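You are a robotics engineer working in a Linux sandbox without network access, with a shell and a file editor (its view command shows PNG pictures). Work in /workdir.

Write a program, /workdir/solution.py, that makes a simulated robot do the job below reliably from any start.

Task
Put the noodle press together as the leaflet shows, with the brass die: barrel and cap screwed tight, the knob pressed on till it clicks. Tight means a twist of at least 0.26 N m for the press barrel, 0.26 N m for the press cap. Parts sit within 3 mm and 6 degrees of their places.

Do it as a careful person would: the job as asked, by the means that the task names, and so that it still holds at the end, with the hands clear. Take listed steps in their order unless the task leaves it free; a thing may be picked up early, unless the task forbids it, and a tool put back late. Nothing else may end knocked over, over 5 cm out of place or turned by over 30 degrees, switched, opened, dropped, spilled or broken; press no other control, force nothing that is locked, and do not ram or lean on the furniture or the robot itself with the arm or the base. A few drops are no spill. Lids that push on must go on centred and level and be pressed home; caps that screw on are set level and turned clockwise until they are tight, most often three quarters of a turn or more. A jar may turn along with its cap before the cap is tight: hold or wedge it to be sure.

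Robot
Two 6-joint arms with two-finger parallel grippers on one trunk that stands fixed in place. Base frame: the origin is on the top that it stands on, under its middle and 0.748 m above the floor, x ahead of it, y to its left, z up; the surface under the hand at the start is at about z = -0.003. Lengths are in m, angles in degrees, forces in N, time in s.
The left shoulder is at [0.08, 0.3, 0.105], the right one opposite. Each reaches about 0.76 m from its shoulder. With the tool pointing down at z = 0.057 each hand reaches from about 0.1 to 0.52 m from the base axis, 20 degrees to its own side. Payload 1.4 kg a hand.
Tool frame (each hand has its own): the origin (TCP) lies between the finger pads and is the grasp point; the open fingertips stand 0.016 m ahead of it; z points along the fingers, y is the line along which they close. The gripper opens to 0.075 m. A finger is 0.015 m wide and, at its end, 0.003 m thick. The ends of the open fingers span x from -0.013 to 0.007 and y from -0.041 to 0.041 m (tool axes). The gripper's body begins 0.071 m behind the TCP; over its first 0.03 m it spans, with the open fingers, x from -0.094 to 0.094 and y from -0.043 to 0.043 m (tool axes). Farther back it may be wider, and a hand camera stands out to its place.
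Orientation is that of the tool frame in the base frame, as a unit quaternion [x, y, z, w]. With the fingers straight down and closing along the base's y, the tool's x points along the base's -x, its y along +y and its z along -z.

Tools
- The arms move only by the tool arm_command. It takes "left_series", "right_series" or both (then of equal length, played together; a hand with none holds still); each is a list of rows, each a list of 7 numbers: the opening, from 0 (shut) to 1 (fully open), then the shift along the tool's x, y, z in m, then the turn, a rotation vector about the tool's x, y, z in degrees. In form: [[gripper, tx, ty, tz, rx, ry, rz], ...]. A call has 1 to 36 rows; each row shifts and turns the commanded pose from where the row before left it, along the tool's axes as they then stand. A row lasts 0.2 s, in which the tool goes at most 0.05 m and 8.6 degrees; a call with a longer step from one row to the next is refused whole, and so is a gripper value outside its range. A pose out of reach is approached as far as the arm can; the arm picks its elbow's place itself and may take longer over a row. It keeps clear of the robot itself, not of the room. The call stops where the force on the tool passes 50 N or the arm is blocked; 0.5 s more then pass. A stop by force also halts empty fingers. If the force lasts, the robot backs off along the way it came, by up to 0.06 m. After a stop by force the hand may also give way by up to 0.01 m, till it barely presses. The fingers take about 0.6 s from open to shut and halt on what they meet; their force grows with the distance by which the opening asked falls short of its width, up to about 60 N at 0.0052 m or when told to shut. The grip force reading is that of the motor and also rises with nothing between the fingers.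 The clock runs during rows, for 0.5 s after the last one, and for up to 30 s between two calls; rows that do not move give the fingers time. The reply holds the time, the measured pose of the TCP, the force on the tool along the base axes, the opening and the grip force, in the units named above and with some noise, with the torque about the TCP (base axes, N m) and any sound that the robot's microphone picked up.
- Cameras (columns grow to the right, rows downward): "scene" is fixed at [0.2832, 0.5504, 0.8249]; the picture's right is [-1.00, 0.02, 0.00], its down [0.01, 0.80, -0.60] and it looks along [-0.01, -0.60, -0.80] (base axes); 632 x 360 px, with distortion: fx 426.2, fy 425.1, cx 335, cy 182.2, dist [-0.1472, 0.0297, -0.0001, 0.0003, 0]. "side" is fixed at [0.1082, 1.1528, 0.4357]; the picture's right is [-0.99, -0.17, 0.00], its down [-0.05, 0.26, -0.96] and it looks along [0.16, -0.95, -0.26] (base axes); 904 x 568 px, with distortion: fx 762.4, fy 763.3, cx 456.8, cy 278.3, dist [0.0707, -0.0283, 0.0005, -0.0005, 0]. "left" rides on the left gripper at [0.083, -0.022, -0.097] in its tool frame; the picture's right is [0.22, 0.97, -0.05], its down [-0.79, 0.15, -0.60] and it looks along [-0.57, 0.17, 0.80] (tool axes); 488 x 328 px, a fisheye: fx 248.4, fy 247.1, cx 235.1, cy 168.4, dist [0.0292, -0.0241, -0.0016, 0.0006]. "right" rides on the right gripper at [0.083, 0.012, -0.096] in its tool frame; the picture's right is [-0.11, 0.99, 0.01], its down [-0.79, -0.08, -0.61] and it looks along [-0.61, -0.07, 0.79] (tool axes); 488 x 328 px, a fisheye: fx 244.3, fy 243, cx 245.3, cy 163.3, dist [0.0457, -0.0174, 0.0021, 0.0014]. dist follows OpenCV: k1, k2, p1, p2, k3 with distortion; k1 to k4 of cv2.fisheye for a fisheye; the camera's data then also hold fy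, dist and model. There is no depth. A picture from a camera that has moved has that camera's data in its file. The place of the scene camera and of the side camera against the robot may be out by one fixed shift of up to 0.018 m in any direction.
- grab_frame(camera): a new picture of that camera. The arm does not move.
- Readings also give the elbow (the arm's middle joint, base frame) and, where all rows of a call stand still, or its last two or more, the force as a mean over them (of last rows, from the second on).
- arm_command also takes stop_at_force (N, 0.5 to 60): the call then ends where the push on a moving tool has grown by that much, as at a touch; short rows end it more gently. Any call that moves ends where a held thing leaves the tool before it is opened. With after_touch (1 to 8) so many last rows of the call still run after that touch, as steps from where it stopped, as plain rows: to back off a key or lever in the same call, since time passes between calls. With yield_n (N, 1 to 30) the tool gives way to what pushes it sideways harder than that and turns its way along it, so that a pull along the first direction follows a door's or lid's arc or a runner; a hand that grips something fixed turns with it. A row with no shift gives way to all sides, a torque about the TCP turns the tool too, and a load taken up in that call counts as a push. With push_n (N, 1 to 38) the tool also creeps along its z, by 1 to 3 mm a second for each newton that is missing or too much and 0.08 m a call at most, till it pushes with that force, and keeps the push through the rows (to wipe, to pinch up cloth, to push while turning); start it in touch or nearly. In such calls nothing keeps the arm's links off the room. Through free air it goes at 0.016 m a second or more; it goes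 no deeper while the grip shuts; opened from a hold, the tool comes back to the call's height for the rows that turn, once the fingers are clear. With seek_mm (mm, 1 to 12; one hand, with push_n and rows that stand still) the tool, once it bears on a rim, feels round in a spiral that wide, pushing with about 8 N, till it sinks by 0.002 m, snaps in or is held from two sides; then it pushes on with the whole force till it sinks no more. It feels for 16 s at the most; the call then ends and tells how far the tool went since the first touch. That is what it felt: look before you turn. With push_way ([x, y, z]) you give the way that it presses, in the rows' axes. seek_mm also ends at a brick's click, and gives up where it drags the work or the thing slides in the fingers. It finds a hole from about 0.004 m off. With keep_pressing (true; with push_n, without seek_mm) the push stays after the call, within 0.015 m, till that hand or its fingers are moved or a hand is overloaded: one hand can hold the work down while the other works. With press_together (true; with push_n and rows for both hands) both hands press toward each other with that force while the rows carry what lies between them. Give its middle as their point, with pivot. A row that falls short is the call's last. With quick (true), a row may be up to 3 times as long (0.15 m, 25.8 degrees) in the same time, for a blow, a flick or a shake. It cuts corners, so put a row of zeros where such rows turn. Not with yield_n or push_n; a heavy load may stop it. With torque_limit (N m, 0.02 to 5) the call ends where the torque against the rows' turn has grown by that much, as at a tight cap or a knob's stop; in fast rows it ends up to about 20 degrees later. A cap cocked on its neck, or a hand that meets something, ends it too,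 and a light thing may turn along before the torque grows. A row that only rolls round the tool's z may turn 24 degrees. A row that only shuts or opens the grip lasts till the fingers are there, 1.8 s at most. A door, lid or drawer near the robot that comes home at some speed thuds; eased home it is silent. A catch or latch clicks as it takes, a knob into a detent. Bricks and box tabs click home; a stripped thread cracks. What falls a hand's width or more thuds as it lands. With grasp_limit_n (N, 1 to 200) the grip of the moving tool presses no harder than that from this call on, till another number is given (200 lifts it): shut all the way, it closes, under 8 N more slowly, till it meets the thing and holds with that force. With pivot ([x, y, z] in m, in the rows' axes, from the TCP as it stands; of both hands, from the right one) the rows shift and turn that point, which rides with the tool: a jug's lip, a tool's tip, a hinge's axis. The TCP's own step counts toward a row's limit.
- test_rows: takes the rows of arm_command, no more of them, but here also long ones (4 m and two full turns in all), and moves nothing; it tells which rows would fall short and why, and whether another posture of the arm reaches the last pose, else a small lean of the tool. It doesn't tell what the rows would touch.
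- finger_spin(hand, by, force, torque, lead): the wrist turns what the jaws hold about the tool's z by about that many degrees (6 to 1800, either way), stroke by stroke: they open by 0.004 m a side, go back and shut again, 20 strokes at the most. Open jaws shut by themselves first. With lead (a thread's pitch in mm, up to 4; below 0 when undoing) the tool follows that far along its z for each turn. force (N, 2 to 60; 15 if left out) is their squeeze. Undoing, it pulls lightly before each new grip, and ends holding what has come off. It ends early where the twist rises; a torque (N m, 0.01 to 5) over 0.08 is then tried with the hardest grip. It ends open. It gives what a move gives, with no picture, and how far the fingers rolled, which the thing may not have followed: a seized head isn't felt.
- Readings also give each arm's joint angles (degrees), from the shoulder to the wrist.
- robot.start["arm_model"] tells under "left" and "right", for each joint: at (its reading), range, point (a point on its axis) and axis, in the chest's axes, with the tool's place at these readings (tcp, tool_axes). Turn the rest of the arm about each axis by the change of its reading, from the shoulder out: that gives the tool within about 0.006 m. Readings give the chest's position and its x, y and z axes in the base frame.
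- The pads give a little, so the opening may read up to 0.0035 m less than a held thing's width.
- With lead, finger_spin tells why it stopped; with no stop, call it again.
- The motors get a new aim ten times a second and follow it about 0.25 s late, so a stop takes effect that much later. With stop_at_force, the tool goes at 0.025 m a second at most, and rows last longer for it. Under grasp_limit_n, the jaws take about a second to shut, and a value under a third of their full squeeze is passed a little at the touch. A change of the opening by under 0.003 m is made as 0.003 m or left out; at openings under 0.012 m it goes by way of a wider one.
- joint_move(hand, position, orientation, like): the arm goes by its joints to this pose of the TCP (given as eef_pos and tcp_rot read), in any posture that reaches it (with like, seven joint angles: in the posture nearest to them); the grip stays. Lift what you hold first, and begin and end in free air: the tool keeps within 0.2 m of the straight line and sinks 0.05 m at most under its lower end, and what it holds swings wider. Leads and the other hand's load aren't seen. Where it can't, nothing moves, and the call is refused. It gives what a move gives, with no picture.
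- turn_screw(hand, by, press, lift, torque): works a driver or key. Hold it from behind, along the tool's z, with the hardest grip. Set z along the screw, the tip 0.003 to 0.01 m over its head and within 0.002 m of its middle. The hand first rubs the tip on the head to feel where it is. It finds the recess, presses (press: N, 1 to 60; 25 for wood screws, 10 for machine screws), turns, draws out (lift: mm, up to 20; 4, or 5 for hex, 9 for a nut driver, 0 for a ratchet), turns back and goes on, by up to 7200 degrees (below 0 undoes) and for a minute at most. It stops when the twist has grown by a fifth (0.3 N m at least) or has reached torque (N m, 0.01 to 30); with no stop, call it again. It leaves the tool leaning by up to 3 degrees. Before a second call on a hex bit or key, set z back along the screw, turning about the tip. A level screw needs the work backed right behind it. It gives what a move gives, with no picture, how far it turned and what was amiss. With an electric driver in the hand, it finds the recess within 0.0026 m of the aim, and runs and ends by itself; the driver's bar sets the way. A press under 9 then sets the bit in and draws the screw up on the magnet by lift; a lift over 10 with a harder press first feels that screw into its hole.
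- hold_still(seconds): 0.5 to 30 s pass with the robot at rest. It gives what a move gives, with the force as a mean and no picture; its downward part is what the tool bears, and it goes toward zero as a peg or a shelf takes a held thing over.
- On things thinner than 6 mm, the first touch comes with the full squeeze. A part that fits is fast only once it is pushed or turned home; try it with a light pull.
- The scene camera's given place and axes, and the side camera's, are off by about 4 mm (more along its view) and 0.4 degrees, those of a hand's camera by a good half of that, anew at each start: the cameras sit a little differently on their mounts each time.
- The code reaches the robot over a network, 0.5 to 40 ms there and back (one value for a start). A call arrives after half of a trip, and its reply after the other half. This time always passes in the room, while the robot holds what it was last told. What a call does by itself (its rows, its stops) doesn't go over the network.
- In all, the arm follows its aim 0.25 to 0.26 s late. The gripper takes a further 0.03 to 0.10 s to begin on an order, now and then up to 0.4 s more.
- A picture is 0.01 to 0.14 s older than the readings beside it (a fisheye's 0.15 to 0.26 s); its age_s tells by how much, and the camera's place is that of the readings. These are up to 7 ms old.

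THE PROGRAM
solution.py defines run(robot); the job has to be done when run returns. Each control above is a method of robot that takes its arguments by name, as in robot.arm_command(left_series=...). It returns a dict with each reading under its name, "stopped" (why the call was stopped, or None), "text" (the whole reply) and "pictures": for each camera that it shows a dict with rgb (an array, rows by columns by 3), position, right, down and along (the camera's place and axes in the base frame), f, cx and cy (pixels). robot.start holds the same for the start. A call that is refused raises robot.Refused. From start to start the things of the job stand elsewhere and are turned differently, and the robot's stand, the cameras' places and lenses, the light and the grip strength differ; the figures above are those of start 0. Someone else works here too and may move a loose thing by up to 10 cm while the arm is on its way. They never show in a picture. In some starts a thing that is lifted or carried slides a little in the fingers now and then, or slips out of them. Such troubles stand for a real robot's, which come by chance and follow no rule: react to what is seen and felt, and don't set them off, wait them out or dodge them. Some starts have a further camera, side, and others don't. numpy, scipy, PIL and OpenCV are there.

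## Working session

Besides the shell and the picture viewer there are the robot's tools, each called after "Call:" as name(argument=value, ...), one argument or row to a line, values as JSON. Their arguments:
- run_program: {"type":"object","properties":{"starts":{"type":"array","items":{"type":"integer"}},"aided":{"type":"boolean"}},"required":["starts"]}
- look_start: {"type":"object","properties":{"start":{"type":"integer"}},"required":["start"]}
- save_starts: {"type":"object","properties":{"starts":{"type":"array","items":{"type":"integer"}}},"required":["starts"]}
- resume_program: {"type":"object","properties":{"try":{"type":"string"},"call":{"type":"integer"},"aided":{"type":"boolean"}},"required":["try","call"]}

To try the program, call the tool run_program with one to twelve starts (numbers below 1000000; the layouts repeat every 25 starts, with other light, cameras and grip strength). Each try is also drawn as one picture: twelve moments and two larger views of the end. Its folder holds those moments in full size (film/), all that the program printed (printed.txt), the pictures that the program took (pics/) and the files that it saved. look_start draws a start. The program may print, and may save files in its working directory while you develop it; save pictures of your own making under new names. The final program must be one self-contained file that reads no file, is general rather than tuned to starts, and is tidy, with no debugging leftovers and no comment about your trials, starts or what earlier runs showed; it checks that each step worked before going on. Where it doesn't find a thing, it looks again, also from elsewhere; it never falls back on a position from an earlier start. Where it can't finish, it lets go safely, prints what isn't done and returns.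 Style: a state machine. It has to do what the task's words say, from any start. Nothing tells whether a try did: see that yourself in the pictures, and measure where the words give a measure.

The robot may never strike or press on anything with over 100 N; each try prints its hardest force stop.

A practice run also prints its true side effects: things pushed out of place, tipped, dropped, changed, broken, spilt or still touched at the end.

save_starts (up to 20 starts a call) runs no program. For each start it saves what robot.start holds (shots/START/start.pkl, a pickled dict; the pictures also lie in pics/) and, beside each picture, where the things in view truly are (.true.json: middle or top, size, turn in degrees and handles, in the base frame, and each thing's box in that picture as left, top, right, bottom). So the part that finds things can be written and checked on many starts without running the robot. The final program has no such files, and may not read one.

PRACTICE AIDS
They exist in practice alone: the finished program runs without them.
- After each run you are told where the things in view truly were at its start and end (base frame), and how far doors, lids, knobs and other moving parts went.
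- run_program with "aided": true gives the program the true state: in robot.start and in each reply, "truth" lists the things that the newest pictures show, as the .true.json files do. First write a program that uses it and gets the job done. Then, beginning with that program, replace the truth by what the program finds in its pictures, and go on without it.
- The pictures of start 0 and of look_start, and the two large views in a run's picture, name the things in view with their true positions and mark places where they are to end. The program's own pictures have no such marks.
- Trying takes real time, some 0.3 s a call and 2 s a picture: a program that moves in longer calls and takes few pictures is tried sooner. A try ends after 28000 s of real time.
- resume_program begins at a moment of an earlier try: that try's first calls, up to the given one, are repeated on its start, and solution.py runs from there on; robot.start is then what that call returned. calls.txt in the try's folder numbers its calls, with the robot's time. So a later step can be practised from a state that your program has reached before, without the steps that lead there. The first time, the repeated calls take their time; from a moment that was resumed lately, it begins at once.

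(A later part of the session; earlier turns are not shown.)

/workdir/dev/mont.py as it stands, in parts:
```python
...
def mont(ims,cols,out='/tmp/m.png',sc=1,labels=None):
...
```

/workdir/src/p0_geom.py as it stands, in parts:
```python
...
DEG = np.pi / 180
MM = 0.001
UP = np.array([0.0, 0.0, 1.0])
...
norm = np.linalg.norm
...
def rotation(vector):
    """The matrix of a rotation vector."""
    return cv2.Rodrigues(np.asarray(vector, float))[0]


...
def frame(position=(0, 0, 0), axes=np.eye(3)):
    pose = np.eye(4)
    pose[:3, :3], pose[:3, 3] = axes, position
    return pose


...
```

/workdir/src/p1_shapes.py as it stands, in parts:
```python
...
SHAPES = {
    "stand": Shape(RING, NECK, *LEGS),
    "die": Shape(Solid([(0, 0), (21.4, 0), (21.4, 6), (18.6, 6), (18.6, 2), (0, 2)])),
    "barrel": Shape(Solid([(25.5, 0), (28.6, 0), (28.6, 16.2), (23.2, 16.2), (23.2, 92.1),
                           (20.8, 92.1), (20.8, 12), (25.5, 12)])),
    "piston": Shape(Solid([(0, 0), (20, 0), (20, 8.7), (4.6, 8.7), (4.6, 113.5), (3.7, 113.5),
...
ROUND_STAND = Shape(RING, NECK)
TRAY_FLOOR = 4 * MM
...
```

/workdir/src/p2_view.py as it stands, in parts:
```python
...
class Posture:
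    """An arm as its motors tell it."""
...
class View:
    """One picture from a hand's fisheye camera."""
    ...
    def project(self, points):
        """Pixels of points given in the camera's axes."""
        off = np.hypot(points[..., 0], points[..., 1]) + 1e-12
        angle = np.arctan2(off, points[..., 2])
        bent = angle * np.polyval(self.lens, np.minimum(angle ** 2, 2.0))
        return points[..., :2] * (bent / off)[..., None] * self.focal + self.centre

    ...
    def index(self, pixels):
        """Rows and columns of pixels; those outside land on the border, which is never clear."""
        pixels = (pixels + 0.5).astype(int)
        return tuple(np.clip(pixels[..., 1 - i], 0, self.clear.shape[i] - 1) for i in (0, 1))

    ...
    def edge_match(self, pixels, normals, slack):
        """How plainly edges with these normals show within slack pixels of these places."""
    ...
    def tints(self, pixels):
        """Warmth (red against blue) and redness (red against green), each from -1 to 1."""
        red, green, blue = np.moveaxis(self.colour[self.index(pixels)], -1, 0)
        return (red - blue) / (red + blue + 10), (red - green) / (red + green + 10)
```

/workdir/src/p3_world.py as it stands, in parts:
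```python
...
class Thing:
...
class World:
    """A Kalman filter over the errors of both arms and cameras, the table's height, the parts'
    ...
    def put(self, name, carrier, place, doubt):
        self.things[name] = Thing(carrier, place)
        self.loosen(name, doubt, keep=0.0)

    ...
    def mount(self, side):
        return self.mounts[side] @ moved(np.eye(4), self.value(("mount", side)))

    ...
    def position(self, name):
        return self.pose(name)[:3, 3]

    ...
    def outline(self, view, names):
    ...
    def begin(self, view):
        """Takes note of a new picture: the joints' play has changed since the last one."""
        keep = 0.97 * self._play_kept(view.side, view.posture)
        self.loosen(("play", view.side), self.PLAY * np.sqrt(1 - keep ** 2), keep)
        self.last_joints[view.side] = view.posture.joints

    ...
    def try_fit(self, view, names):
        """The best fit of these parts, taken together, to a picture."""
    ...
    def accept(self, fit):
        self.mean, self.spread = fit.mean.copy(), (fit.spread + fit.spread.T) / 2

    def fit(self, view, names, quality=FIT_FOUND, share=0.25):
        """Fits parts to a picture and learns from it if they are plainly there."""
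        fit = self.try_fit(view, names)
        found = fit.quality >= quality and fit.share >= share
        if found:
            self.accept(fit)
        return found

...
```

```bash
cd /workdir/src; cat p5_hand.py; cat ../dev/log.py ../dev/ex2.py ../dev/mont.py; ls ../runs ../runs/009_start101
```

```text
# -------------------------------------------------------------------------------------- arms

class Trouble(Exception):
    """A step did not work."""


class Arm:
    """The kinematics of one arm, from the robot's own model."""
    USED = [0, 1, 3, 4, 5, 6]
    LINK_WEIGHTS = np.array([14.0, 10.0, 4.4, 3.9, 6.9])
    MARGIN = 2.5 * DEG

    def __init__(self, model, chest):
        self.rest = np.array(model["at"])[self.USED] * DEG
        self.low, self.high = np.array(model["range"])[self.USED].T * DEG
        self.points = np.array(model["point"])[self.USED] + chest
        self.axes = np.array(model["axis"])[self.USED]
        self.axes /= norm(self.axes, axis=1, keepdims=True)
        self.tool = frame(np.add(model["tcp"], chest), rotation(rotation_vector(np.array(model["tool_axes"]).T)))
        self.foot = self.points[0] * [1, 1, 0]

    def forward(self, joints):
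        """The tool's pose, its Jacobian and the places of the joints."""
        link, axes, points = np.eye(4), np.zeros((6, 3)), np.zeros((6, 3))
        for i, angle in enumerate(joints - self.rest):
            axes[i], points[i] = link[:3, :3] @ self.axes[i], transform(link, self.points[i])
            turn = rotation(self.axes[i] * angle)
            link = link @ frame(self.points[i] - turn @ self.points[i], turn)
        pose = link @ self.tool
        return pose, np.vstack([np.cross(axes, pose[:3, 3] - points).T, axes.T]), points

    def posture(self, joints, way):
        pose, jacobian, points = self.forward(joints)
        masses = np.array([points[1:3].mean(0), points[2:4].mean(0), points[4], points[5],
                           transform(pose, [-0.04, 0, -0.09])])
        carried = self.LINK_WEIGHTS * (np.arange(5) >= np.arange(6)[:, None] - 1)
        levers = carried @ masses - carried.sum(1, keepdims=True) * points
        return Posture(pose, joints, jacobian, (np.cross(UP, levers) * jacobian[3:].T).sum(1), way)

    def solve(self, pose, joints=None, margin=MARGIN):
        """Joint angles that give the pose, or None."""
        if joints is None:
            joints = np.array([0, 15, 85, 55, 90, 0]) * DEG
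            joints[0] = bearing(pose[:3, 3] - self.foot) * self.axes[0, 2]
        low = np.maximum(self.low + margin, [-np.inf, -np.inf, 22 * DEG + 2 * margin, -np.inf, -np.inf, -np.inf])
        scale = np.repeat([1, 0.2], 3)
        for _ in range(25):
            reached, jacobian, _ = self.forward(joints)
            miss, jacobian = difference(pose, reached) * scale, jacobian * scale[:, None]
            if norm(miss) < 0.02 * MM:
                return joints
            damping = (1e-6 + 0.02 * miss @ miss) * np.eye(6)
            step = jacobian.T @ np.linalg.solve(jacobian @ jacobian.T + damping, miss)
            joints = np.clip(joints + step / max(1, 2 * np.abs(step).max()), low, self.high - margin)
        return None


def camera_frame(picture):
    axes = np.array([picture["right"], picture["down"], picture["along"]], float).T
    return frame(picture["position"], rotation(rotation_vector(axes)))


class Hand:
    """Moves one arm.  All poses given to it are true ones: it allows for the estimated errors of
    the readings, for the joints' friction and, when asked to push, for their softness."""
    OPEN = 0.075
    FRICTION = np.array([0.1, 0.15, 0.15, 0.5, 0.5, 0.45]) * DEG    # how far a moving joint trails
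    STIFFNESS = np.array([350, 400, 350, 12, 10, 10.0])             # N m a radian

    def __init__(self, robot, side, arm, world):
        self.robot, self.side, self.arm, self.world = robot, side, arm, world
        self.opening = self.OPEN
        self.way = np.zeros(6)
        self.trim = np.zeros(6)
        self.load = np.zeros(6)
        self._read(robot.start)
        self.aim = self.posture.joints
        self.command = self.posture.pose

    def _read(self, reply):
        side = self.side
        pose = frame(reply[side + "_eef_pos"], Rotation.from_quat(reply[side + "_tcp_rot"]).as_matrix())
        joints = np.array(reply[side + "_joint angles"])[Arm.USED] * DEG
        reached, jacobian, _ = self.arm.forward(joints)
        miss = difference(pose, reached) * np.repeat([1, 0.4], 3)
        self.posture = self.arm.posture(joints + np.linalg.lstsq(jacobian, miss, rcond=0.01)[0], self.way)
        self.gap = reply[side + "_finger_gap"]
        self.force = np.array(reply[side + "_force"])
        self.reply = reply

    @property
    def pose(self):
        return self.world.tool(self.side, self.posture)

    @property
    def position(self):
        return self.pose[:3, 3]

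    def bearing(self, point):
        return bearing(point - self.arm.foot)

    def distance(self, point):
        return norm((point - self.arm.foot)[:2])

    def joints_for(self, pose, near=None, margin=Arm.MARGIN):
        """Joint readings at which the tool truly has this pose, or None."""
        joints = self.arm.solve(pose, margin=-3 * DEG) if near is None else near
        for limit in (-3 * DEG, margin):
            if joints is None:
                break
            error = self.world.tool_error(self.side, self.arm.posture(joints, self.way))
            joints = self.arm.solve(moved(pose, -error), joints, limit)
        return joints

    def reaches(self, pose, margin=Arm.MARGIN):
        return self.joints_for(pose, margin=margin) is not None

    def _send(self, commands, **options):
        """Plays commanded poses as rows; tells whether all of them ran."""
        rows = []
        for command in commands:
            step = difference(command, self.command)
            count = int(max(norm(step[:3]) / 0.048, norm(step[3:]) / (8.4 * DEG))) + 1
            for _ in range(count):
                back = self.command[:3, :3].T
                rows.append(np.r_[self.opening / self.OPEN, back @ step[:3] / count,
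                                  back @ step[3:] / count / DEG].tolist())
                self.command = moved(self.command, step / count)
        for first in range(0, len(rows), 36):
            self._read(self.robot.arm_command(**{self.side + "_series": rows[first:first + 36]}, **options))
            if self.reply["stopped"]:
                self.aim, self.command, self.load = self.posture.joints, self.posture.pose, np.zeros(6)
                return False
        return True

    def drive(self, path, load=np.zeros(6), rest=1, **options):
        """Follows joint angles, one set a row, while the force and torque that the tool
        is to exert change evenly to load."""
        commands = []
        for i, joints in enumerate(path):
            self.way = np.clip(self.way + (joints - self.aim) / (0.1 * DEG), -1, 1)
            self.aim = joints
            exerted = self.load + (load - self.load) * (i + 1) / len(path)
            bend = self.arm.forward(joints)[1].T @ exerted / self.STIFFNESS
            asked = joints + self.way * self.FRICTION + self.trim + bend
            commands.append(self.arm.forward(np.clip(asked, self.arm.low, self.arm.high))[0])
        self.load = load
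        return self._send(commands + commands[-1:] * rest, **options)

    def follow(self, poses, **options):
        path = [self.aim]
        for pose in poses:
            joints = self.joints_for(pose, path[-1])
            if joints is not None:
                path.append(joints)
            elif pose is poses[-1]:
                raise Trouble(f"the {self.side} hand cannot reach its goal")
        return self.drive(path[1:], **options)

    def line(self, start, end, step):
        """Poses from start to end; long ways curve round the foot of the arm."""
        swing = wrapped(self.bearing(end[:3, 3]) - self.bearing(start[:3, 3]))
        rest = difference(turned_about(end, self.arm.foot, -swing * UP), start)
        length = norm(rest[:3]) + abs(swing) * self.distance(end[:3, 3])
        count = int(max(length / step, norm(difference(end, start)[3:]) / (3.5 * step))) + 1
        return [turned_about(moved(start, rest * share), self.arm.foot, swing * share * UP)
                for share in np.arange(1, count + 1) / count]

    def move(self, *poses, step=0.035, **options):
        """Goes through the poses, at most step a row; tells whether nothing stopped it."""
        starts = (self.world.tool(self.side, self.arm.posture(self.aim, self.way)), *poses)
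        return self.follow([p for start, end in zip(starts, poses) for p in self.line(start, end, step)], **options)

    def settle(self, pose, point=(0, 0, 0), within=0.4 * MM, tries=6):
        """Trims the big joints, in free air, till a point of the tool is where the pose has it."""
        for _ in range(tries):
            at = transform(self.pose, point)
            miss = transform(pose, point) - at
            if norm(miss * [1, 1, 0.5]) < within:
                break
            levers = (twist_map(self.position - at) @ self.posture.jacobian)[:3, :3]
            step = np.linalg.solve(levers.T @ levers + 0.03 ** 2 * np.eye(3), levers.T @ miss)
            self.trim[:3] = np.clip(self.trim[:3] + 0.8 * step, -1.5 * DEG, 1.5 * DEG)
            self.drive([self.aim], self.load)

    def grip(self, opening, force=200):
        self.opening = float(np.clip(opening, 0, self.OPEN))
        self._send([self.command] * 3, grasp_limit_n=force)

    def look(self):
        picture = self.robot.grab_frame(camera=self.side)["pictures"][self.side]
        self.posture = self.arm.posture(self.posture.joints, self.way)
        self.posture.pose = camera_frame(picture) @ inverse(self.world.mounts[self.side])
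        view = View(picture, self.side, self.posture, self.world.mount(self.side), self.gap)
        self.world.begin(view)
        return view



# ---- development only
import pickle, time, copy
np.set_printoptions(suppress=True, precision=2, linewidth=170)
LOG = []
_View_init = View.__init__
def _vi(self, picture, *a):
    _View_init(self, picture, *a); self.picture = picture
View.__init__ = _vi
class Spy:
    def __init__(s, robot): s.robot = robot; s.start = robot.start; s.Refused = robot.Refused; s.truth = robot.start.get('truth'); s.n = 0
    def __getattr__(s, k):
        def f(**kw):
            r = getattr(s.robot, k)(**kw); s.n += 1
            if k == 'grab_frame': s.truth = r.get('truth')
            return r
        return f
_look = Hand.look
def _lk(self):
    v = _look(self)
    LOG.append(dict(side=self.side, pic=v.picture, posture=dict(v.posture.__dict__), gap=v.gap, truth=self.robot.truth, call=self.robot.n,
                    things={k: (t.carrier, t.place) for k, t in self.world.things.items()}, mean=self.world.mean.copy(), spread=self.world.spread.copy(), mounts=self.world.mounts))
    return v
Hand.look = _lk
def dump():
    pickle.dump(LOG, open('log.pkl', 'wb'))
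def run(robot):
    robot=Spy(robot); st=robot.start
    arms={s:Arm(st['arm_model'][s],np.array(st['chest position'])) for s in SIDES}
    W=World({s:inverse(arms[s].tool)@camera_frame(st['pictures'][s]) for s in SIDES})
    H={s:Hand(robot,s,arms[s],W) for s in SIDES}
    def post(h,az,r,z,lean,sw=0):
        sg=1 if h.side=='left' else -1
        return frame(h.arm.foot+r*heading(az*sg*DEG)+z*UP,leaning((az+sw)*sg*DEG,lean*DEG))
    for h in H.values():
        b=h.bearing(h.position); h.move(frame(h.arm.foot+0.3*heading(b)+0.2*UP,leaning(b,16*DEG)))
    for h in H.values():
        for p in [(45,.25,.2,15),(0,.25,.2,15),(-25,.36,.2,22),(-45,.25,.2,15),(-60,.17,.19,18),(-10,.17,.19,18),(-10,.25,.2,25,-45),(20,.2,.2,20)]:
            T=post(h,*p); h.move(T,rest=2); h.look(); e=difference(T,h.pose); 
            if norm(e[:3])>0.006: print(h.side,p,e[:3]*1e3,e[3:]/DEG,h.reply['stopped'])
    dump()
import sys,pickle,numpy as np,cv2
def mont(ims,cols,out='/tmp/m.png',sc=1,labels=None):
    h=max(i.shape[0] for i in ims);w=max(i.shape[1] for i in ims)
    h=int(h*sc);w=int(w*sc)
    M=np.zeros((h*((len(ims)+cols-1)//cols),w*cols,3),np.uint8)
    for k,i in enumerate(ims):
        i=cv2.resize(np.ascontiguousarray(i),(int(i.shape[1]*sc),int(i.shape[0]*sc)),interpolation=cv2.INTER_CUBIC if sc>=1 else cv2.INTER_AREA)
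        cv2.putText(i,str(labels[k] if labels else k),(3,14),0,0.5,(255,255,0),1)
        M[k//cols*h:k//cols*h+i.shape[0],k%cols*w:k%cols*w+i.shape[1]]=i
    cv2.imwrite(out,M[...,::-1])
if __name__=='__main__':
    L=pickle.load(open(sys.argv[1],'rb'))
    idx=eval(sys.argv[2]); sc=float(sys.argv[3]); cols=int(sys.argv[4])
    idx=[i for i in idx if i<len(L)]
    mont([L[i]['pic']['rgb'][::-1,::-1] for i in idx],cols,sc=sc,labels=list(idx))
../runs:
002_start1
004_start0
005_start0
006_start14
006_start16
006_start3
006_start36
007_start0
008_start0
009_start101
009_start102
009_start108
009_start114
009_start117
009_start119

../runs/009_start101:
calls.txt
film
film.png
log.pkl
pics
printed.txt
solution.py
```

```bash
cd /workdir/dev; cat > off.py <<'EOF'
"""offline harness: execs the src parts"""
import glob, pickle, time, sys
exec(compile(''.join(open(f).read() for f in sorted(glob.glob('/workdir/src/p*.py'))), 'src', 'exec'))
from mont import mont
np.set_printoptions(suppress=True, precision=2, linewidth=170)
def load(p): return pickle.load(open(p if p.endswith('pkl') else glob.glob('/workdir/runs/'+p+'/log.pkl')[0],'rb'))
def mkview(e, W):
    v=View(e['pic'], e['side'], Posture(**e['posture']), W.mount(e['side']), e['gap']); v.picture=e['pic']; return v
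def world_at(e):
    W=World(e['mounts']); W.things={k:Thing(*t) for k,t in e['things'].items()}; W.mean=e['mean'].copy(); W.spread=e['spread'].copy()
    W.last_joints[e['side']]=e['posture']['joints']; return W
def draw(W, v, names=None, sc=2, crop=False, flip=True, pad=25):
    im=cv2.resize(np.asarray(v.picture['rgb'],np.uint8),None,fx=sc,fy=sc,interpolation=cv2.INTER_CUBIC)
    allp=[]
    for n in (names if names is not None else list(W.things)):
        if n!='fingers' and (n not in W.things or W.things[n].carrier not in('table','stand',v.side)): continue
        o=W.outline(v,[n]); allp.append(o.pixels)
        for p,ou in zip(o.pixels,o.outer):
            cv2.circle(im,tuple(((p+.5)*sc*16-8).round().astype(int).tolist()),12,(0,255,0) if ou else (255,0,255),-1,cv2.LINE_AA,4)
    if crop and allp and len(np.vstack(allp)):
        P=np.vstack(allp); a=np.maximum(0,(P.min(0)-pad)*sc).astype(int); b=((P.max(0)+pad)*sc).astype(int); im=im[a[1]:b[1],a[0]:b[0]]
    return im[::-1,::-1] if flip else im
EOF
python3 -c "
from off import *
L=load('009_start101')
for e in L[:16:5]: print(e['side'], e['truth'])
print(L[0]['pic'].keys())
"; python3 mont.py ../runs/009_start101/log.pkl "range(16)" 0.8 4
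```

```text
left [{'name': 'press stand', 'centre': [0.278, 0.363, 0.044], 'size': [0.174, 0.172, 0.099], 'yaw': -136.0, 'tilt': 0, 'foot_top_z': [-0.005, 0.094]}, {'name': 'brass die', 'centre': [0.102, 0.607, 0.003], 'size': [0.045, 0.045, 0.008], 'yaw': -102.0, 'tilt': 0, 'foot_top_z': [-0.001, 0.007]}, {'name': 'press piston', 'centre': [0.34, 0.071, 0.065], 'size': [0.041, 0.041, 0.132], 'yaw': -12.0, 'tilt': 0, 'foot_top_z': [-0.001, 0.13]}, {'name': 'press barrel', 'centre': [0.23, 0.653, 0.046], 'size': [0.059, 0.058, 0.095], 'yaw': -175.0, 'tilt': 0, 'foot_top_z': [-0.001, 0.094]}, {'name': 'press cap', 'centre': [0.265, 0.075, 0.009], 'size': [0.057, 0.056, 0.021], 'yaw': 155.0, 'tilt': 0, 'foot_top_z': [-0.001, 0.02]}, {'name': 'wooden knob', 'centre': [0.182, 0.109, 0.018], 'size': [0.046, 0.046, 0.039], 'yaw': -172.0, 'tilt': 0, 'foot_top_z': [-0.001, 0.037]}, {'name': 'blue tray', 'centre': [0.171, 0.678, 0.001], 'size': [0.3, 0.32, 0.012], 'yaw': -84.0, 'tilt': 0, 'foot_top_z': [-0.005, 0.007]}, {'name': 'noodle press leaflet', 'centre': [0.511, 0.393, 0.127], 'size': [0.42, 0.193, 0.265], 'yaw': -81.0, 'tilt': 0, 'foot_top_z': [-0.005, 0.26]}, {'name': 'star die', 'centre': [0.097, 0.711, 0.003], 'size': [0.045, 0.045, 0.008], 'yaw': -174.0, 'tilt': 0, 'foot_top_z': [-0.001, 0.007]}, {'name': 'blue tray', 'centre': [0.267, 0.041, 0.001], 'size': [0.3, 0.32, 0.012], 'yaw': -90.0, 'tilt': 0, 'foot_top_z': [-0.005, 0.007]}]
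left [{'name': 'press stand', 'centre': [0.278, 0.363, 0.044], 'size': [0.174, 0.172, 0.099], 'yaw': -136.0, 'tilt': 0, 'foot_top_z': [-0.005, 0.094]}, {'name': 'brass die', 'centre': [0.102, 0.607, 0.003], 'size': [0.045, 0.045, 0.008], 'yaw': -102.0, 'tilt': 0, 'foot_top_z': [-0.001, 0.007]}, {'name': 'press piston', 'centre': [0.34, 0.071, 0.065], 'size': [0.041, 0.041, 0.132], 'yaw': -12.0, 'tilt': 0, 'foot_top_z': [-0.001, 0.13]}, {'name': 'press barrel', 'centre': [0.23, 0.653, 0.046], 'size': [0.059, 0.058, 0.095], 'yaw': -175.0, 'tilt': 0, 'foot_top_z': [-0.001, 0.094]}, {'name': 'press cap', 'centre': [0.265, 0.075, 0.009], 'size': [0.057, 0.056, 0.021], 'yaw': 155.0, 'tilt': 0, 'foot_top_z': [-0.001, 0.02]}, {'name': 'wooden knob', 'centre': [0.182, 0.109, 0.018], 'size': [0.046, 0.046, 0.039], 'yaw': -172.0, 'tilt': 0, 'foot_top_z': [-0.001, 0.037]}, {'name': 'blue tray', 'centre': [0.267, 0.041, 0.001], 'size': [0.3, 0.32, 0.012], 'yaw': -90.0, 'tilt': 0, 'foot_top_z': [-0.005, 0.007]}, {'name': 'noodle press leaflet', 'centre': [0.511, 0.393, 0.127], 'size': [0.42, 0.193, 0.265], 'yaw': -81.0, 'tilt': 0, 'foot_top_z': [-0.005, 0.26]}]
right [{'name': 'press stand', 'centre': [0.278, 0.363, 0.044], 'size': [0.174, 0.172, 0.099], 'yaw': -136.0, 'tilt': 0, 'foot_top_z': [-0.005, 0.094]}, {'name': 'brass die', 'centre': [0.102, 0.607, 0.003], 'size': [0.045, 0.045, 0.008], 'yaw': -102.0, 'tilt': 0, 'foot_top_z': [-0.001, 0.007]}, {'name': 'press piston', 'centre': [0.34, 0.071, 0.065], 'size': [0.041, 0.041, 0.132], 'yaw': -12.0, 'tilt': 0, 'foot_top_z': [-0.001, 0.13]}, {'name': 'press barrel', 'centre': [0.23, 0.653, 0.046], 'size': [0.059, 0.058, 0.095], 'yaw': -175.0, 'tilt': 0, 'foot_top_z': [-0.001, 0.094]}, {'name': 'press cap', 'centre': [0.265, 0.075, 0.009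], 'size': [0.057, 0.056, 0.021], 'yaw': 155.0, 'tilt': 0, 'foot_top_z': [-0.001, 0.02]}, {'name': 'wooden knob', 'centre': [0.182, 0.109, 0.018], 'size': [0.046, 0.046, 0.039], 'yaw': -172.0, 'tilt': 0, 'foot_top_z': [-0.001, 0.037]}, {'name': 'noodle press leaflet', 'centre': [0.511, 0.393, 0.127], 'size': [0.42, 0.193, 0.265], 'yaw': -81.0, 'tilt': 0, 'foot_top_z': [-0.005, 0.26]}, {'name': 'blue tray', 'centre': [0.267, 0.041, 0.001], 'size': [0.3, 0.32, 0.012], 'yaw': -90.0, 'tilt': 0, 'foot_top_z': [-0.005, 0.007]}, {'name': 'blue tray', 'centre': [0.171, 0.678, 0.001], 'size': [0.3, 0.32, 0.012], 'yaw': -84.0, 'tilt': 0, 'foot_top_z': [-0.005, 0.007]}, {'name': 'star die', 'centre': [0.097, 0.711, 0.003], 'size': [0.045, 0.045, 0.008], 'yaw': -174.0, 'tilt': 0, 'foot_top_z': [-0.001, 0.007]}]
right [{'name': 'press stand', 'centre': [0.278, 0.363, 0.044], 'size': [0.174, 0.172, 0.099], 'yaw': -136.0, 'tilt': 0, 'foot_top_z': [-0.005, 0.094]}, {'name': 'brass die', 'centre': [0.102, 0.607, 0.003], 'size': [0.045, 0.045, 0.008], 'yaw': -102.0, 'tilt': 0, 'foot_top_z': [-0.001, 0.007]}, {'name': 'press piston', 'centre': [0.34, 0.071, 0.065], 'size': [0.041, 0.041, 0.132], 'yaw': -12.0, 'tilt': 0, 'foot_top_z': [-0.001, 0.13]}, {'name': 'press barrel', 'centre': [0.23, 0.653, 0.046], 'size': [0.059, 0.058, 0.095], 'yaw': -175.0, 'tilt': 0, 'foot_top_z': [-0.001, 0.094]}, {'name': 'press cap', 'centre': [0.265, 0.075, 0.009], 'size': [0.057, 0.056, 0.021], 'yaw': 155.0, 'tilt': 0, 'foot_top_z': [-0.001, 0.02]}, {'name': 'wooden knob', 'centre': [0.182, 0.109, 0.018], 'size': [0.046, 0.046, 0.039], 'yaw': -172.0, 'tilt': 0, 'foot_top_z': [-0.001, 0.037]}, {'name': 'noodle press leaflet', 'centre': [0.511, 0.393, 0.127], 'size': [0.42, 0.193, 0.265], 'yaw': -81.0, 'tilt':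 0, 'foot_top_z': [-0.005, 0.26]}, {'name': 'blue tray', 'centre': [0.171, 0.678, 0.001], 'size': [0.3, 0.32, 0.012], 'yaw': -84.0, 'tilt': 0, 'foot_top_z': [-0.005, 0.007]}, {'name': 'blue tray', 'centre': [0.267, 0.041, 0.001], 'size': [0.3, 0.32, 0.012], 'yaw': -90.0, 'tilt': 0, 'foot_top_z': [-0.005, 0.007]}, {'name': 'star die', 'centre': [0.097, 0.711, 0.003], 'size': [0.045, 0.045, 0.008], 'yaw': -174.0, 'tilt': 0, 'foot_top_z': [-0.001, 0.007]}]
dict_keys(['position', 'right', 'down', 'along', 'f', 'cx', 'cy', 'fy', 'dist', 'model', 'age_s', 'rgb'])
```

View /tmp/m.png

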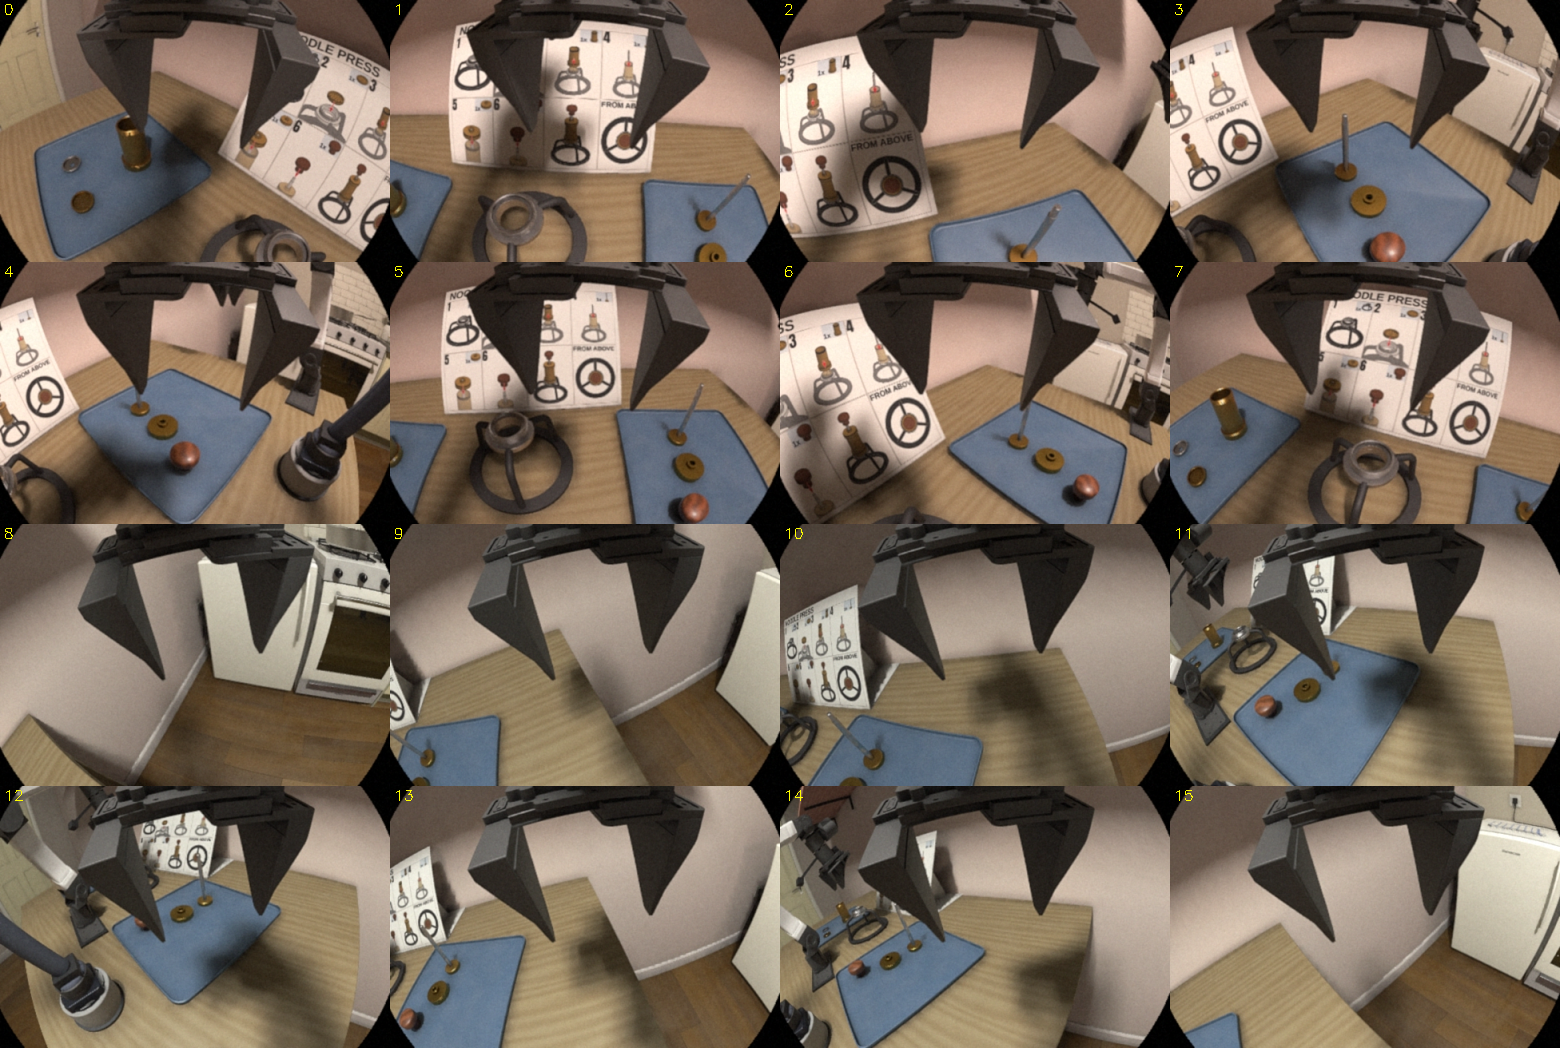

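```bash
cd /workdir/dev; cat >> off.py <<'EOF'
TN={'stand':'press stand','die':'brass die','barrel':'press barrel','piston':'press piston','cap':'press cap','knob':'wooden knob','star':'star die'}
def truths(L):
    T={}
    for e in L:
        for t in e['truth'] or []:
            for k,n in TN.items():
                if t['name']==n: T[k]=t
    return T
def foot(t): return np.r_[t['centre'][:2],t['foot_top_z'][0]]
EOF
cat > t1.py <<'EOF'
from off import *
L=load(sys.argv[1]); T=truths(L)
W=World(L[0]['mounts'])
for n in SHAPES:
    t=T[n]; p=foot(t); p[2]=0 if n=='stand' else TRAY_FLOOR
    W.put(n,'table',frame(p,rotation(UP*(t['yaw']-30)*DEG)),[.005,.005,0,0,0,5*DEG] if n=='stand' else [.005,.005,.0003,0,0,0])
ims=[]
for i,e in enumerate(L):
    v=mkview(e,W); W.begin(v); t0=time.time(); s=''
    for n in ['fingers']+list(SHAPES):
        f=W.try_fit(v,[n])
        if f.share>0.25:
            s+=f' {n}:{f.quality:.2f}/{f.share:.1f}'
            if f.quality>0.5 and f.share>0.5: W.accept(f)
    print(i,e['side'],f'{time.time()-t0:.1f}s',s,f'size {W.size:.3f} table {W.table*1e3:.1f}')
    ims.append(draw(W,v,['fingers']+list(SHAPES)))
print('true size',T['piston']['size'][2]/.1285,'table',T['stand']['foot_top_z'][0]*1e3)
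for n in SHAPES: print(n,(W.position(n)-foot(T[n]))*1e3)
mont(ims[:8],2,sc=0.8) if len(sys.argv)<3 else mont([ims[i] for i in eval(sys.argv[2])],2,sc=.9)
EOF
python3 t1.py 009_start101 0,3,5,7
```

```text
0 left 0.3s  fingers:0.95/1.0 stand:0.81/0.5 die:0.85/1.0 barrel:0.89/0.8 size 1.009 table 1.0
1 left 0.2s  fingers:0.90/1.0 stand:0.82/0.7 barrel:0.91/0.3 piston:0.86/1.0 cap:0.65/0.6 size 1.021 table -0.9
2 left 0.1s  fingers:1.00/1.0 piston:0.90/0.8 size 1.028 table -1.5
3 left 0.1s  fingers:0.98/1.0 stand:0.75/0.3 piston:0.91/1.0 cap:0.85/1.0 knob:1.00/0.8 size 1.026 table -1.3
4 left 0.1s  fingers:1.00/1.0 stand:0.80/0.4 piston:0.92/0.5 cap:0.81/1.0 knob:0.91/1.0 size 1.024 table -0.9
5 left 0.1s  fingers:1.00/1.0 stand:0.86/1.0 barrel:0.97/0.3 piston:0.92/1.0 cap:0.79/1.0 knob:0.90/0.9 size 1.022 table -0.1
6 left 0.1s  fingers:0.98/1.0 piston:0.92/0.7 cap:0.79/1.0 knob:0.85/1.0 size 1.021 table -0.3
7 left 0.1s  fingers:0.97/1.0 stand:0.84/0.8 die:0.86/1.0 barrel:0.90/1.0 piston:0.82/0.5 size 1.020 table -1.2
8 right 0.1s  fingers:1.00/1.0 size 1.020 table -1.2
9 right 0.1s  fingers:1.00/1.0 piston:0.87/0.8 cap:0.86/0.3 size 1.019 table -2.5
10 right 0.1s  fingers:1.00/1.0 stand:0.81/0.5 piston:0.89/1.0 size 1.019 table -3.5
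11 right 0.2s  fingers:0.92/1.0 stand:0.81/1.0 die:0.55/1.0 barrel:0.88/1.0 cap:0.89/1.0 knob:0.86/1.0 size 1.020 table -2.2
12 right 0.1s  fingers:0.98/1.0 die:0.47/1.0 piston:0.77/1.0 cap:0.88/1.0 knob:0.88/0.3 size 1.018 table -1.7
13 right 0.1s  fingers:1.00/1.0 stand:0.91/0.3 piston:0.84/1.0 cap:0.85/1.0 knob:0.82/1.0 size 1.017 table -1.6
14 right 0.1s  fingers:0.97/1.0 stand:0.80/1.0 die:0.77/1.0 barrel:0.83/0.9 piston:0.86/0.9 cap:0.87/1.0 knob:0.87/1.0 size 1.018 table -1.3
15 right 0.0s  fingers:0.98/1.0 size 1.018 table -1.3
true size 1.0272373540856032 table -5.0
stand [0.28 0.04 3.73]
die [ 2.15 -0.03  3.66]
barrel [ 1.65 -0.82  3.37]
piston [-2.71 -0.79  3.4 ]
cap [-2.75  0.45  3.27]
knob [-2.47  0.74  3.43]
```

View /tmp/m.png

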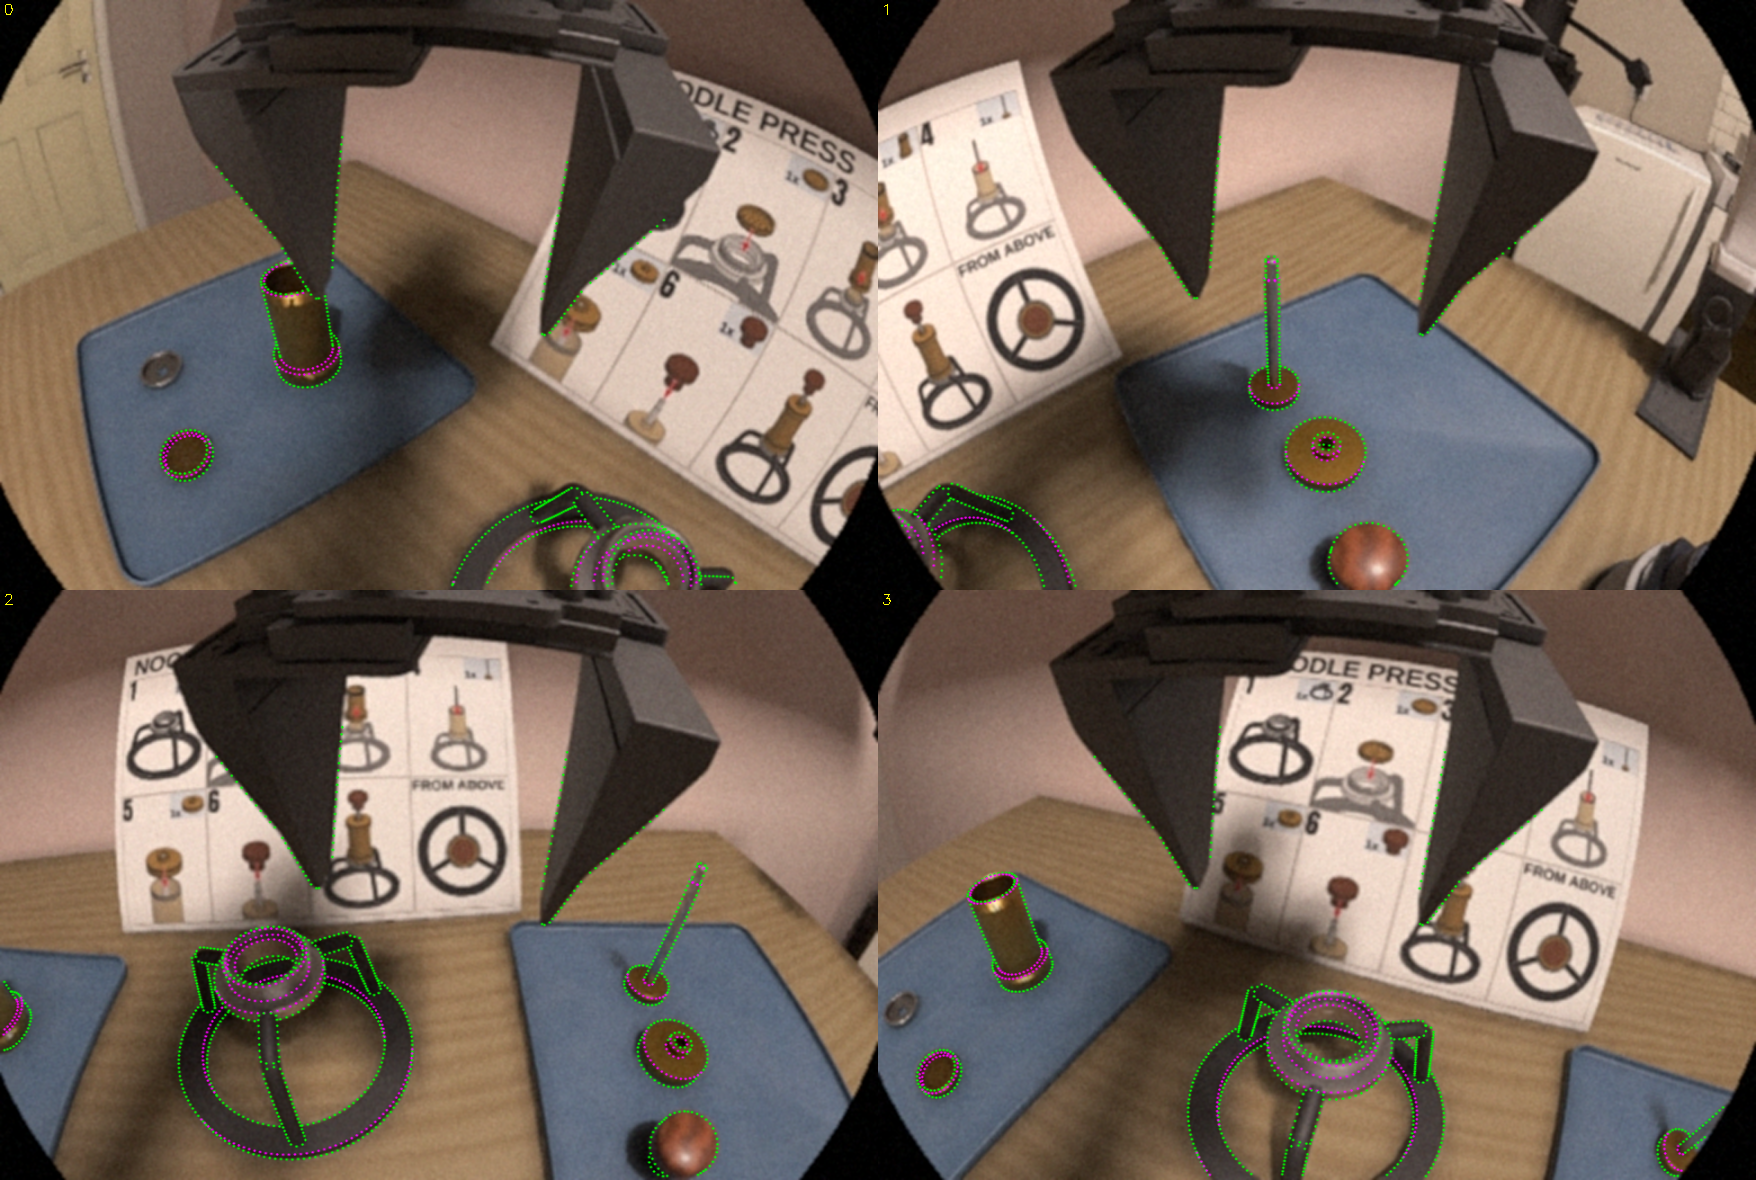

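```bash
cd /workdir/src; cat > p4_find.py <<'EOF'
# ----------------------------------------------------------------------------------- finding

def floor_of(name):
    return 0.0 if name == "stand" else TRAY_FLOOR


def colour_match(name, inside, outside):
    """From 0 to 1: how well the tints just inside and outside an outline suit this part."""
    (warmth, redness), (warmth_around, _) = inside, outside
    if name == "stand":
        return np.clip((0.35 - np.abs(warmth)) / 0.15, 0, 1)
    stands_out = 0.4 + 0.6 * np.clip((warmth - warmth_around) / 0.2, 0, 1)
    if name == "piston":
        return stands_out
    red = np.clip((redness / np.maximum(warmth, 0.05) - 0.4) / 0.2, 0, 1)
    return stands_out * np.clip((warmth - 0.1) / 0.2, 0, 1) * (0.3 + 0.7 * (red if name == "knob" else 1 - red))


def sightings(world, view, name):
    """Scores and places on the table where a picture seems to show this part upright."""
    camera = world.camera(view)
    shape = ROUND_STAND if name == "stand" else SHAPES[name]
    height = camera[2, 3] - world.table - floor_of(name)
    large = shape.height > 0.05
    step, slack = (4 if large else 3) / view.focal[0], 3 if large else 2
    scores, places = [np.zeros(0)], [np.zeros((0, 3))]
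    for dip in np.arange(step, 72 * DEG, step):
        foot = np.array([height * np.tan(dip), 0, -height])
        turns = Rotation.from_rotvec(np.arange(0, 2 * np.pi, step / np.sin(dip))[:, None] * UP).as_matrix()
        middles = view.project(turns @ (foot + UP * shape.height / 3) @ camera[:3, :3])
        turns = turns[((middles > 0) & (middles < view.clear.shape[::-1])).all(1)]
        into = np.float32(turns.transpose(0, 2, 1) @ camera[:3, :3])
        for size in world.size * np.array([0.95, 1, 1.05] if large else [1]) if len(turns) else []:
            points, tangents, outer = shape.edges(-foot / size, 10 * MM if large else 4 * MM)
            points, tangents = points[outer] * size, tangents[outer]
            outward = points * [1, 1, 0] / norm(points[:, :2], axis=1, keepdims=True)
            pixels, ahead, inside, outside = (view.project(np.float32(points + foot + nudge) @ into) for nudge in
                                              (0, MM * tangents, -5 * MM * outward, 7 * MM * outward))
            seen = view.clear[view.index(pixels)]
            count = np.maximum(seen.sum(1), 0.8 * len(points))
            edges = view.edge_match(pixels, (ahead - pixels)[..., ::-1] * [1, -1], slack)
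            colours = colour_match(name, view.tints(inside), view.tints(outside))
            scores.append((edges * seen).sum(1) / count * (0.3 + 0.7 * (colours * seen).sum(1) / count))
            places.append((turns @ foot + camera[:3, 3]) * [1, 1, 0])
    scores, places, found = np.concatenate(scores), np.vstack(places), []
    for other, thing in world.things.items():
        if other != name and thing.carrier == "table":
            room = max(SHAPES[other].radius, shape.radius) + 10 * MM
            scores[norm((places - world.position(other))[:, :2], axis=1) < room] = 0
    while len(found) < 3 and scores.any():
        best = scores.argmax()
        found.append((scores[best], places[best]))
        scores[norm(places - places[best], axis=1) < 0.03] = 0
    return found


EOF
cd ../dev; cat > t2.py <<'EOF'
from off import *
for run in sys.argv[1:]:
    L=load(run); T=truths(L)
    W=World(L[0]['mounts']); V=[]
    for e in L:
        v=mkview(e,W); W.begin(v); W.fit(v,['fingers']); V.append(v)
    print(run)
    for n in ['stand','barrel','piston','cap','knob','die']:
        t0=time.time(); C=sorted([(s,i,p) for i,v in enumerate(V) for s,p in sightings(W,v,n)],key=lambda c:-c[0])[:12]
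        def who(p):
            k=min(T,key=lambda k:norm(foot(T[k])[:2]-p[:2])); d=norm(foot(T[k])[:2]-p[:2])
            return ('+' if k==n else k) if d<0.045 else '?'
        print(f'  {n} {time.time()-t0:.0f}s',' '.join(f'{who(p)}{i}:{s:.2f}' for s,i,p in C))
EOF
export OMP_NUM_THREADS=1 OPENBLAS_NUM_THREADS=1; (python3 t2.py 009_start101 009_start102 009_start108 > /tmp/a.txt 2>&1 & python3 t2.py 009_start114 009_start117 009_start119 > /tmp/b.txt 2>&1; wait); cat /tmp/a.txt /tmp/b.txt
```

```text
009_start101
  stand 10s +14:0.85 ?11:0.84 +14:0.81 +7:0.79 +5:0.77 +11:0.76 ?11:0.72 ?14:0.71 +1:0.69 ?1:0.67 ?4:0.66 ?7:0.65
  barrel 4s +0:0.78 +7:0.77 +7:0.44 ?6:0.43 ?8:0.42 ?6:0.42 ?6:0.42 ?7:0.41 ?8:0.40 ?8:0.40 ?4:0.40 ?4:0.40
  piston 4s +3:0.67 +2:0.67 +13:0.62 +1:0.60 +10:0.59 +12:0.59 +14:0.58 +5:0.58 ?15:0.56 +9:0.54 ?13:0.53 ?9:0.53
  cap 3s +11:0.81 +4:0.73 +3:0.71 +13:0.71 +5:0.71 +12:0.70 +6:0.70 +14:0.55 barrel7:0.47 ?0:0.47 barrel0:0.46 ?7:0.45
  knob 2s +3:0.89 +4:0.77 +5:0.77 +6:0.69 +11:0.63 +14:0.49 +13:0.46 ?7:0.40 ?5:0.40 cap4:0.38 cap5:0.36 cap6:0.36
  die 2s +7:0.77 +0:0.75 piston5:0.72 piston10:0.71 piston3:0.71 piston6:0.68 piston9:0.68 piston4:0.68 piston1:0.65 cap14:0.63 piston12:0.63 cap13:0.60
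009_start102
  stand 10s +13:0.87 +12:0.86 +11:0.85 +9:0.83 +15:0.83 +6:0.83 ?6:0.83 ?4:0.81 ?4:0.73 ?9:0.71 ?15:0.71 ?15:0.68
  barrel 4s +12:0.78 +13:0.71 +2:0.66 +6:0.65 +11:0.64 +3:0.60 +5:0.60 +10:0.55 +4:0.51 +1:0.46 +14:0.45 ?13:0.39
  piston 4s +15:0.68 +8:0.65 +9:0.59 +13:0.58 ?8:0.49 ?2:0.48 ?10:0.48 ?11:0.48 ?8:0.48 ?10:0.48 ?10:0.47 ?3:0.47
  cap 3s ?2:0.54 ?10:0.50 ?3:0.50 ?12:0.48 ?5:0.46 ?10:0.44 barrel12:0.43 ?6:0.43 +13:0.42 barrel11:0.42 ?11:0.42 ?11:0.42
  knob 2s +8:0.67 +15:0.40 ?10:0.39 ?11:0.39 ?13:0.38 ?12:0.38 ?14:0.34 ?15:0.33 ?2:0.33 ?8:0.33 ?10:0.32 ?10:0.30
  die 2s +6:0.84 +5:0.78 +13:0.77 +11:0.75 +4:0.74 +12:0.74 +3:0.74 +14:0.72 piston8:0.71 cap3:0.68 ?10:0.65 ?11:0.60
009_start108
  stand 11s +14:0.91 +12:0.85 +1:0.84 +5:0.83 +7:0.82 +3:0.82 +14:0.81 +4:0.80 +12:0.80 +6:0.70 ?14:0.69 ?12:0.65
  barrel 5s +1:0.74 +5:0.66 +0:0.63 +7:0.54 +5:0.36 ?1:0.34 ?7:0.33 +1:0.32 ?5:0.30 cap3:0.29 ?2:0.28 ?0:0.28
  piston 5s +12:0.65 +11:0.64 +2:0.62 +3:0.62 +4:0.62 +13:0.61 +14:0.59 +6:0.56 +5:0.56 cap6:0.54 +9:0.52 +10:0.51
  cap 3s +12:0.70 +3:0.61 +14:0.57 barrel0:0.55 +4:0.51 +6:0.50 ?1:0.49 ?5:0.48 ?7:0.43 barrel7:0.43 barrel1:0.42 ?5:0.41
  knob 3s +3:0.71 +11:0.58 +5:0.51 +12:0.51 +13:0.49 +4:0.47 +6:0.47 +14:0.38 cap3:0.36 ?0:0.34 cap12:0.34 ?4:0.33
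  die 2s +0:0.77 +1:0.75 +7:0.75 piston13:0.75 piston11:0.71 +5:0.71 ?0:0.70 piston9:0.66 piston14:0.66 piston1:0.62 ?1:0.62 cap4:0.58
009_start114
  stand 10s +3:0.86 +5:0.86 +1:0.86 +2:0.84 +6:0.81 +13:0.81 +14:0.80 +11:0.78 +12:0.70 +5:0.68 ?2:0.64 +6:0.63
  barrel 4s +4:0.68 +5:0.67 +6:0.60 +7:0.57 +1:0.55 +3:0.55 ?12:0.41 +2:0.37 ?4:0.33 +10:0.32 ?5:0.31 +4:0.31
  piston 4s +2:0.65 +13:0.62 +14:0.59 +15:0.58 +11:0.58 +12:0.56 +9:0.55 ?2:0.48 ?7:0.47 ?3:0.46 ?4:0.46 ?14:0.46
  cap 3s +3:0.63 +12:0.60 +13:0.55 +4:0.54 ?2:0.52 ?1:0.51 ?6:0.49 ?3:0.47 ?2:0.46 ?5:0.45 +6:0.45 ?3:0.44
  knob 3s die4:0.38 ?5:0.37 cap12:0.36 ?7:0.36 ?7:0.36 cap13:0.35 ?2:0.35 ?3:0.34 ?4:0.34 ?4:0.33 ?1:0.33 ?3:0.33
  die 2s +4:0.84 +5:0.75 cap6:0.67 ?2:0.64 piston9:0.60 piston2:0.60 ?7:0.59 cap3:0.59 piston14:0.58 piston11:0.57 cap4:0.57 ?5:0.55
009_start117
  stand 10s +6:0.85 +5:0.83 +3:0.83 +1:0.83 +4:0.82 +13:0.81 ?12:0.72 ?12:0.72 ?12:0.68 ?10:0.66 +10:0.66 ?10:0.65
  barrel 4s +0:0.70 +5:0.68 +1:0.63 +7:0.62 ?10:0.52 ?10:0.47 ?0:0.43 +3:0.42 +10:0.39 +7:0.38 +0:0.36 +5:0.35
  piston 4s +14:0.61 +2:0.60 +12:0.59 +11:0.58 +9:0.58 +5:0.58 +10:0.57 ?4:0.54 +15:0.54 die5:0.50 ?4:0.49 ?3:0.49
  cap 3s ?6:0.62 +13:0.56 +12:0.56 +3:0.54 ?1:0.53 ?0:0.50 ?7:0.49 barrel3:0.44 ?4:0.42 barrel5:0.42 ?3:0.40 ?2:0.40
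  knob 2s +12:0.65 +3:0.57 +6:0.46 cap12:0.46 ?10:0.36 ?1:0.35 ?7:0.34 ?4:0.33 ?6:0.33 ?3:0.33 ?2:0.32 ?5:0.31
  die 2s +5:0.76 piston11:0.73 ?3:0.69 ?12:0.69 ?1:0.68 ?5:0.66 piston9:0.66 piston14:0.65 piston2:0.65 cap3:0.64 ?6:0.64 ?7:0.61
009_start119
  stand 9s +4:0.84 +2:0.83 +7:0.81 +5:0.80 +3:0.79 +13:0.79 +1:0.77 +10:0.74 +6:0.73 ?12:0.69 ?12:0.65 ?13:0.64
  barrel 4s ?2:0.61 ?10:0.58 ?0:0.47 ?7:0.46 die6:0.45 +2:0.41 +10:0.37 +0:0.35 ?6:0.35 +10:0.34 die7:0.34 +7:0.33
  piston 4s +3:0.65 +6:0.63 +4:0.62 +1:0.61 +11:0.61 +12:0.58 +14:0.58 +5:0.57 +13:0.56 +9:0.54 ?6:0.50 ?4:0.50
  cap 3s +11:0.64 +3:0.62 +6:0.61 +13:0.60 +5:0.53 ?2:0.49 +14:0.48 +12:0.47 +4:0.46 ?7:0.45 ?0:0.43 ?6:0.39
  knob 2s +11:0.82 +12:0.72 +3:0.61 +4:0.47 +14:0.43 cap3:0.42 cap11:0.40 cap4:0.40 +6:0.39 stand9:0.37 stand13:0.36 ?12:0.35
  die 2s ?2:0.67 ?6:0.66 piston11:0.62 ?1:0.60 ?7:0.58 cap14:0.58 ?5:0.57 +0:0.56 piston1:0.56 piston3:0.56 ?7:0.55 cap4:0.55
```

```bash
cd /workdir/dev; python3 -c "
from off import *
ims=[];lab=[]
for r,idx in [('102',[8,13,15,10]),('114',[3,4,12,13]),('119',[0,2,6,7])]:
    L=load('009_start'+r)
    for i in idx: ims.append(L[i]['pic']['rgb'][::-1,::-1]); lab.append(r+':'+str(i))
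mont(ims,4,labels=lab,sc=0.9)
"
```

```text
(no output)
```

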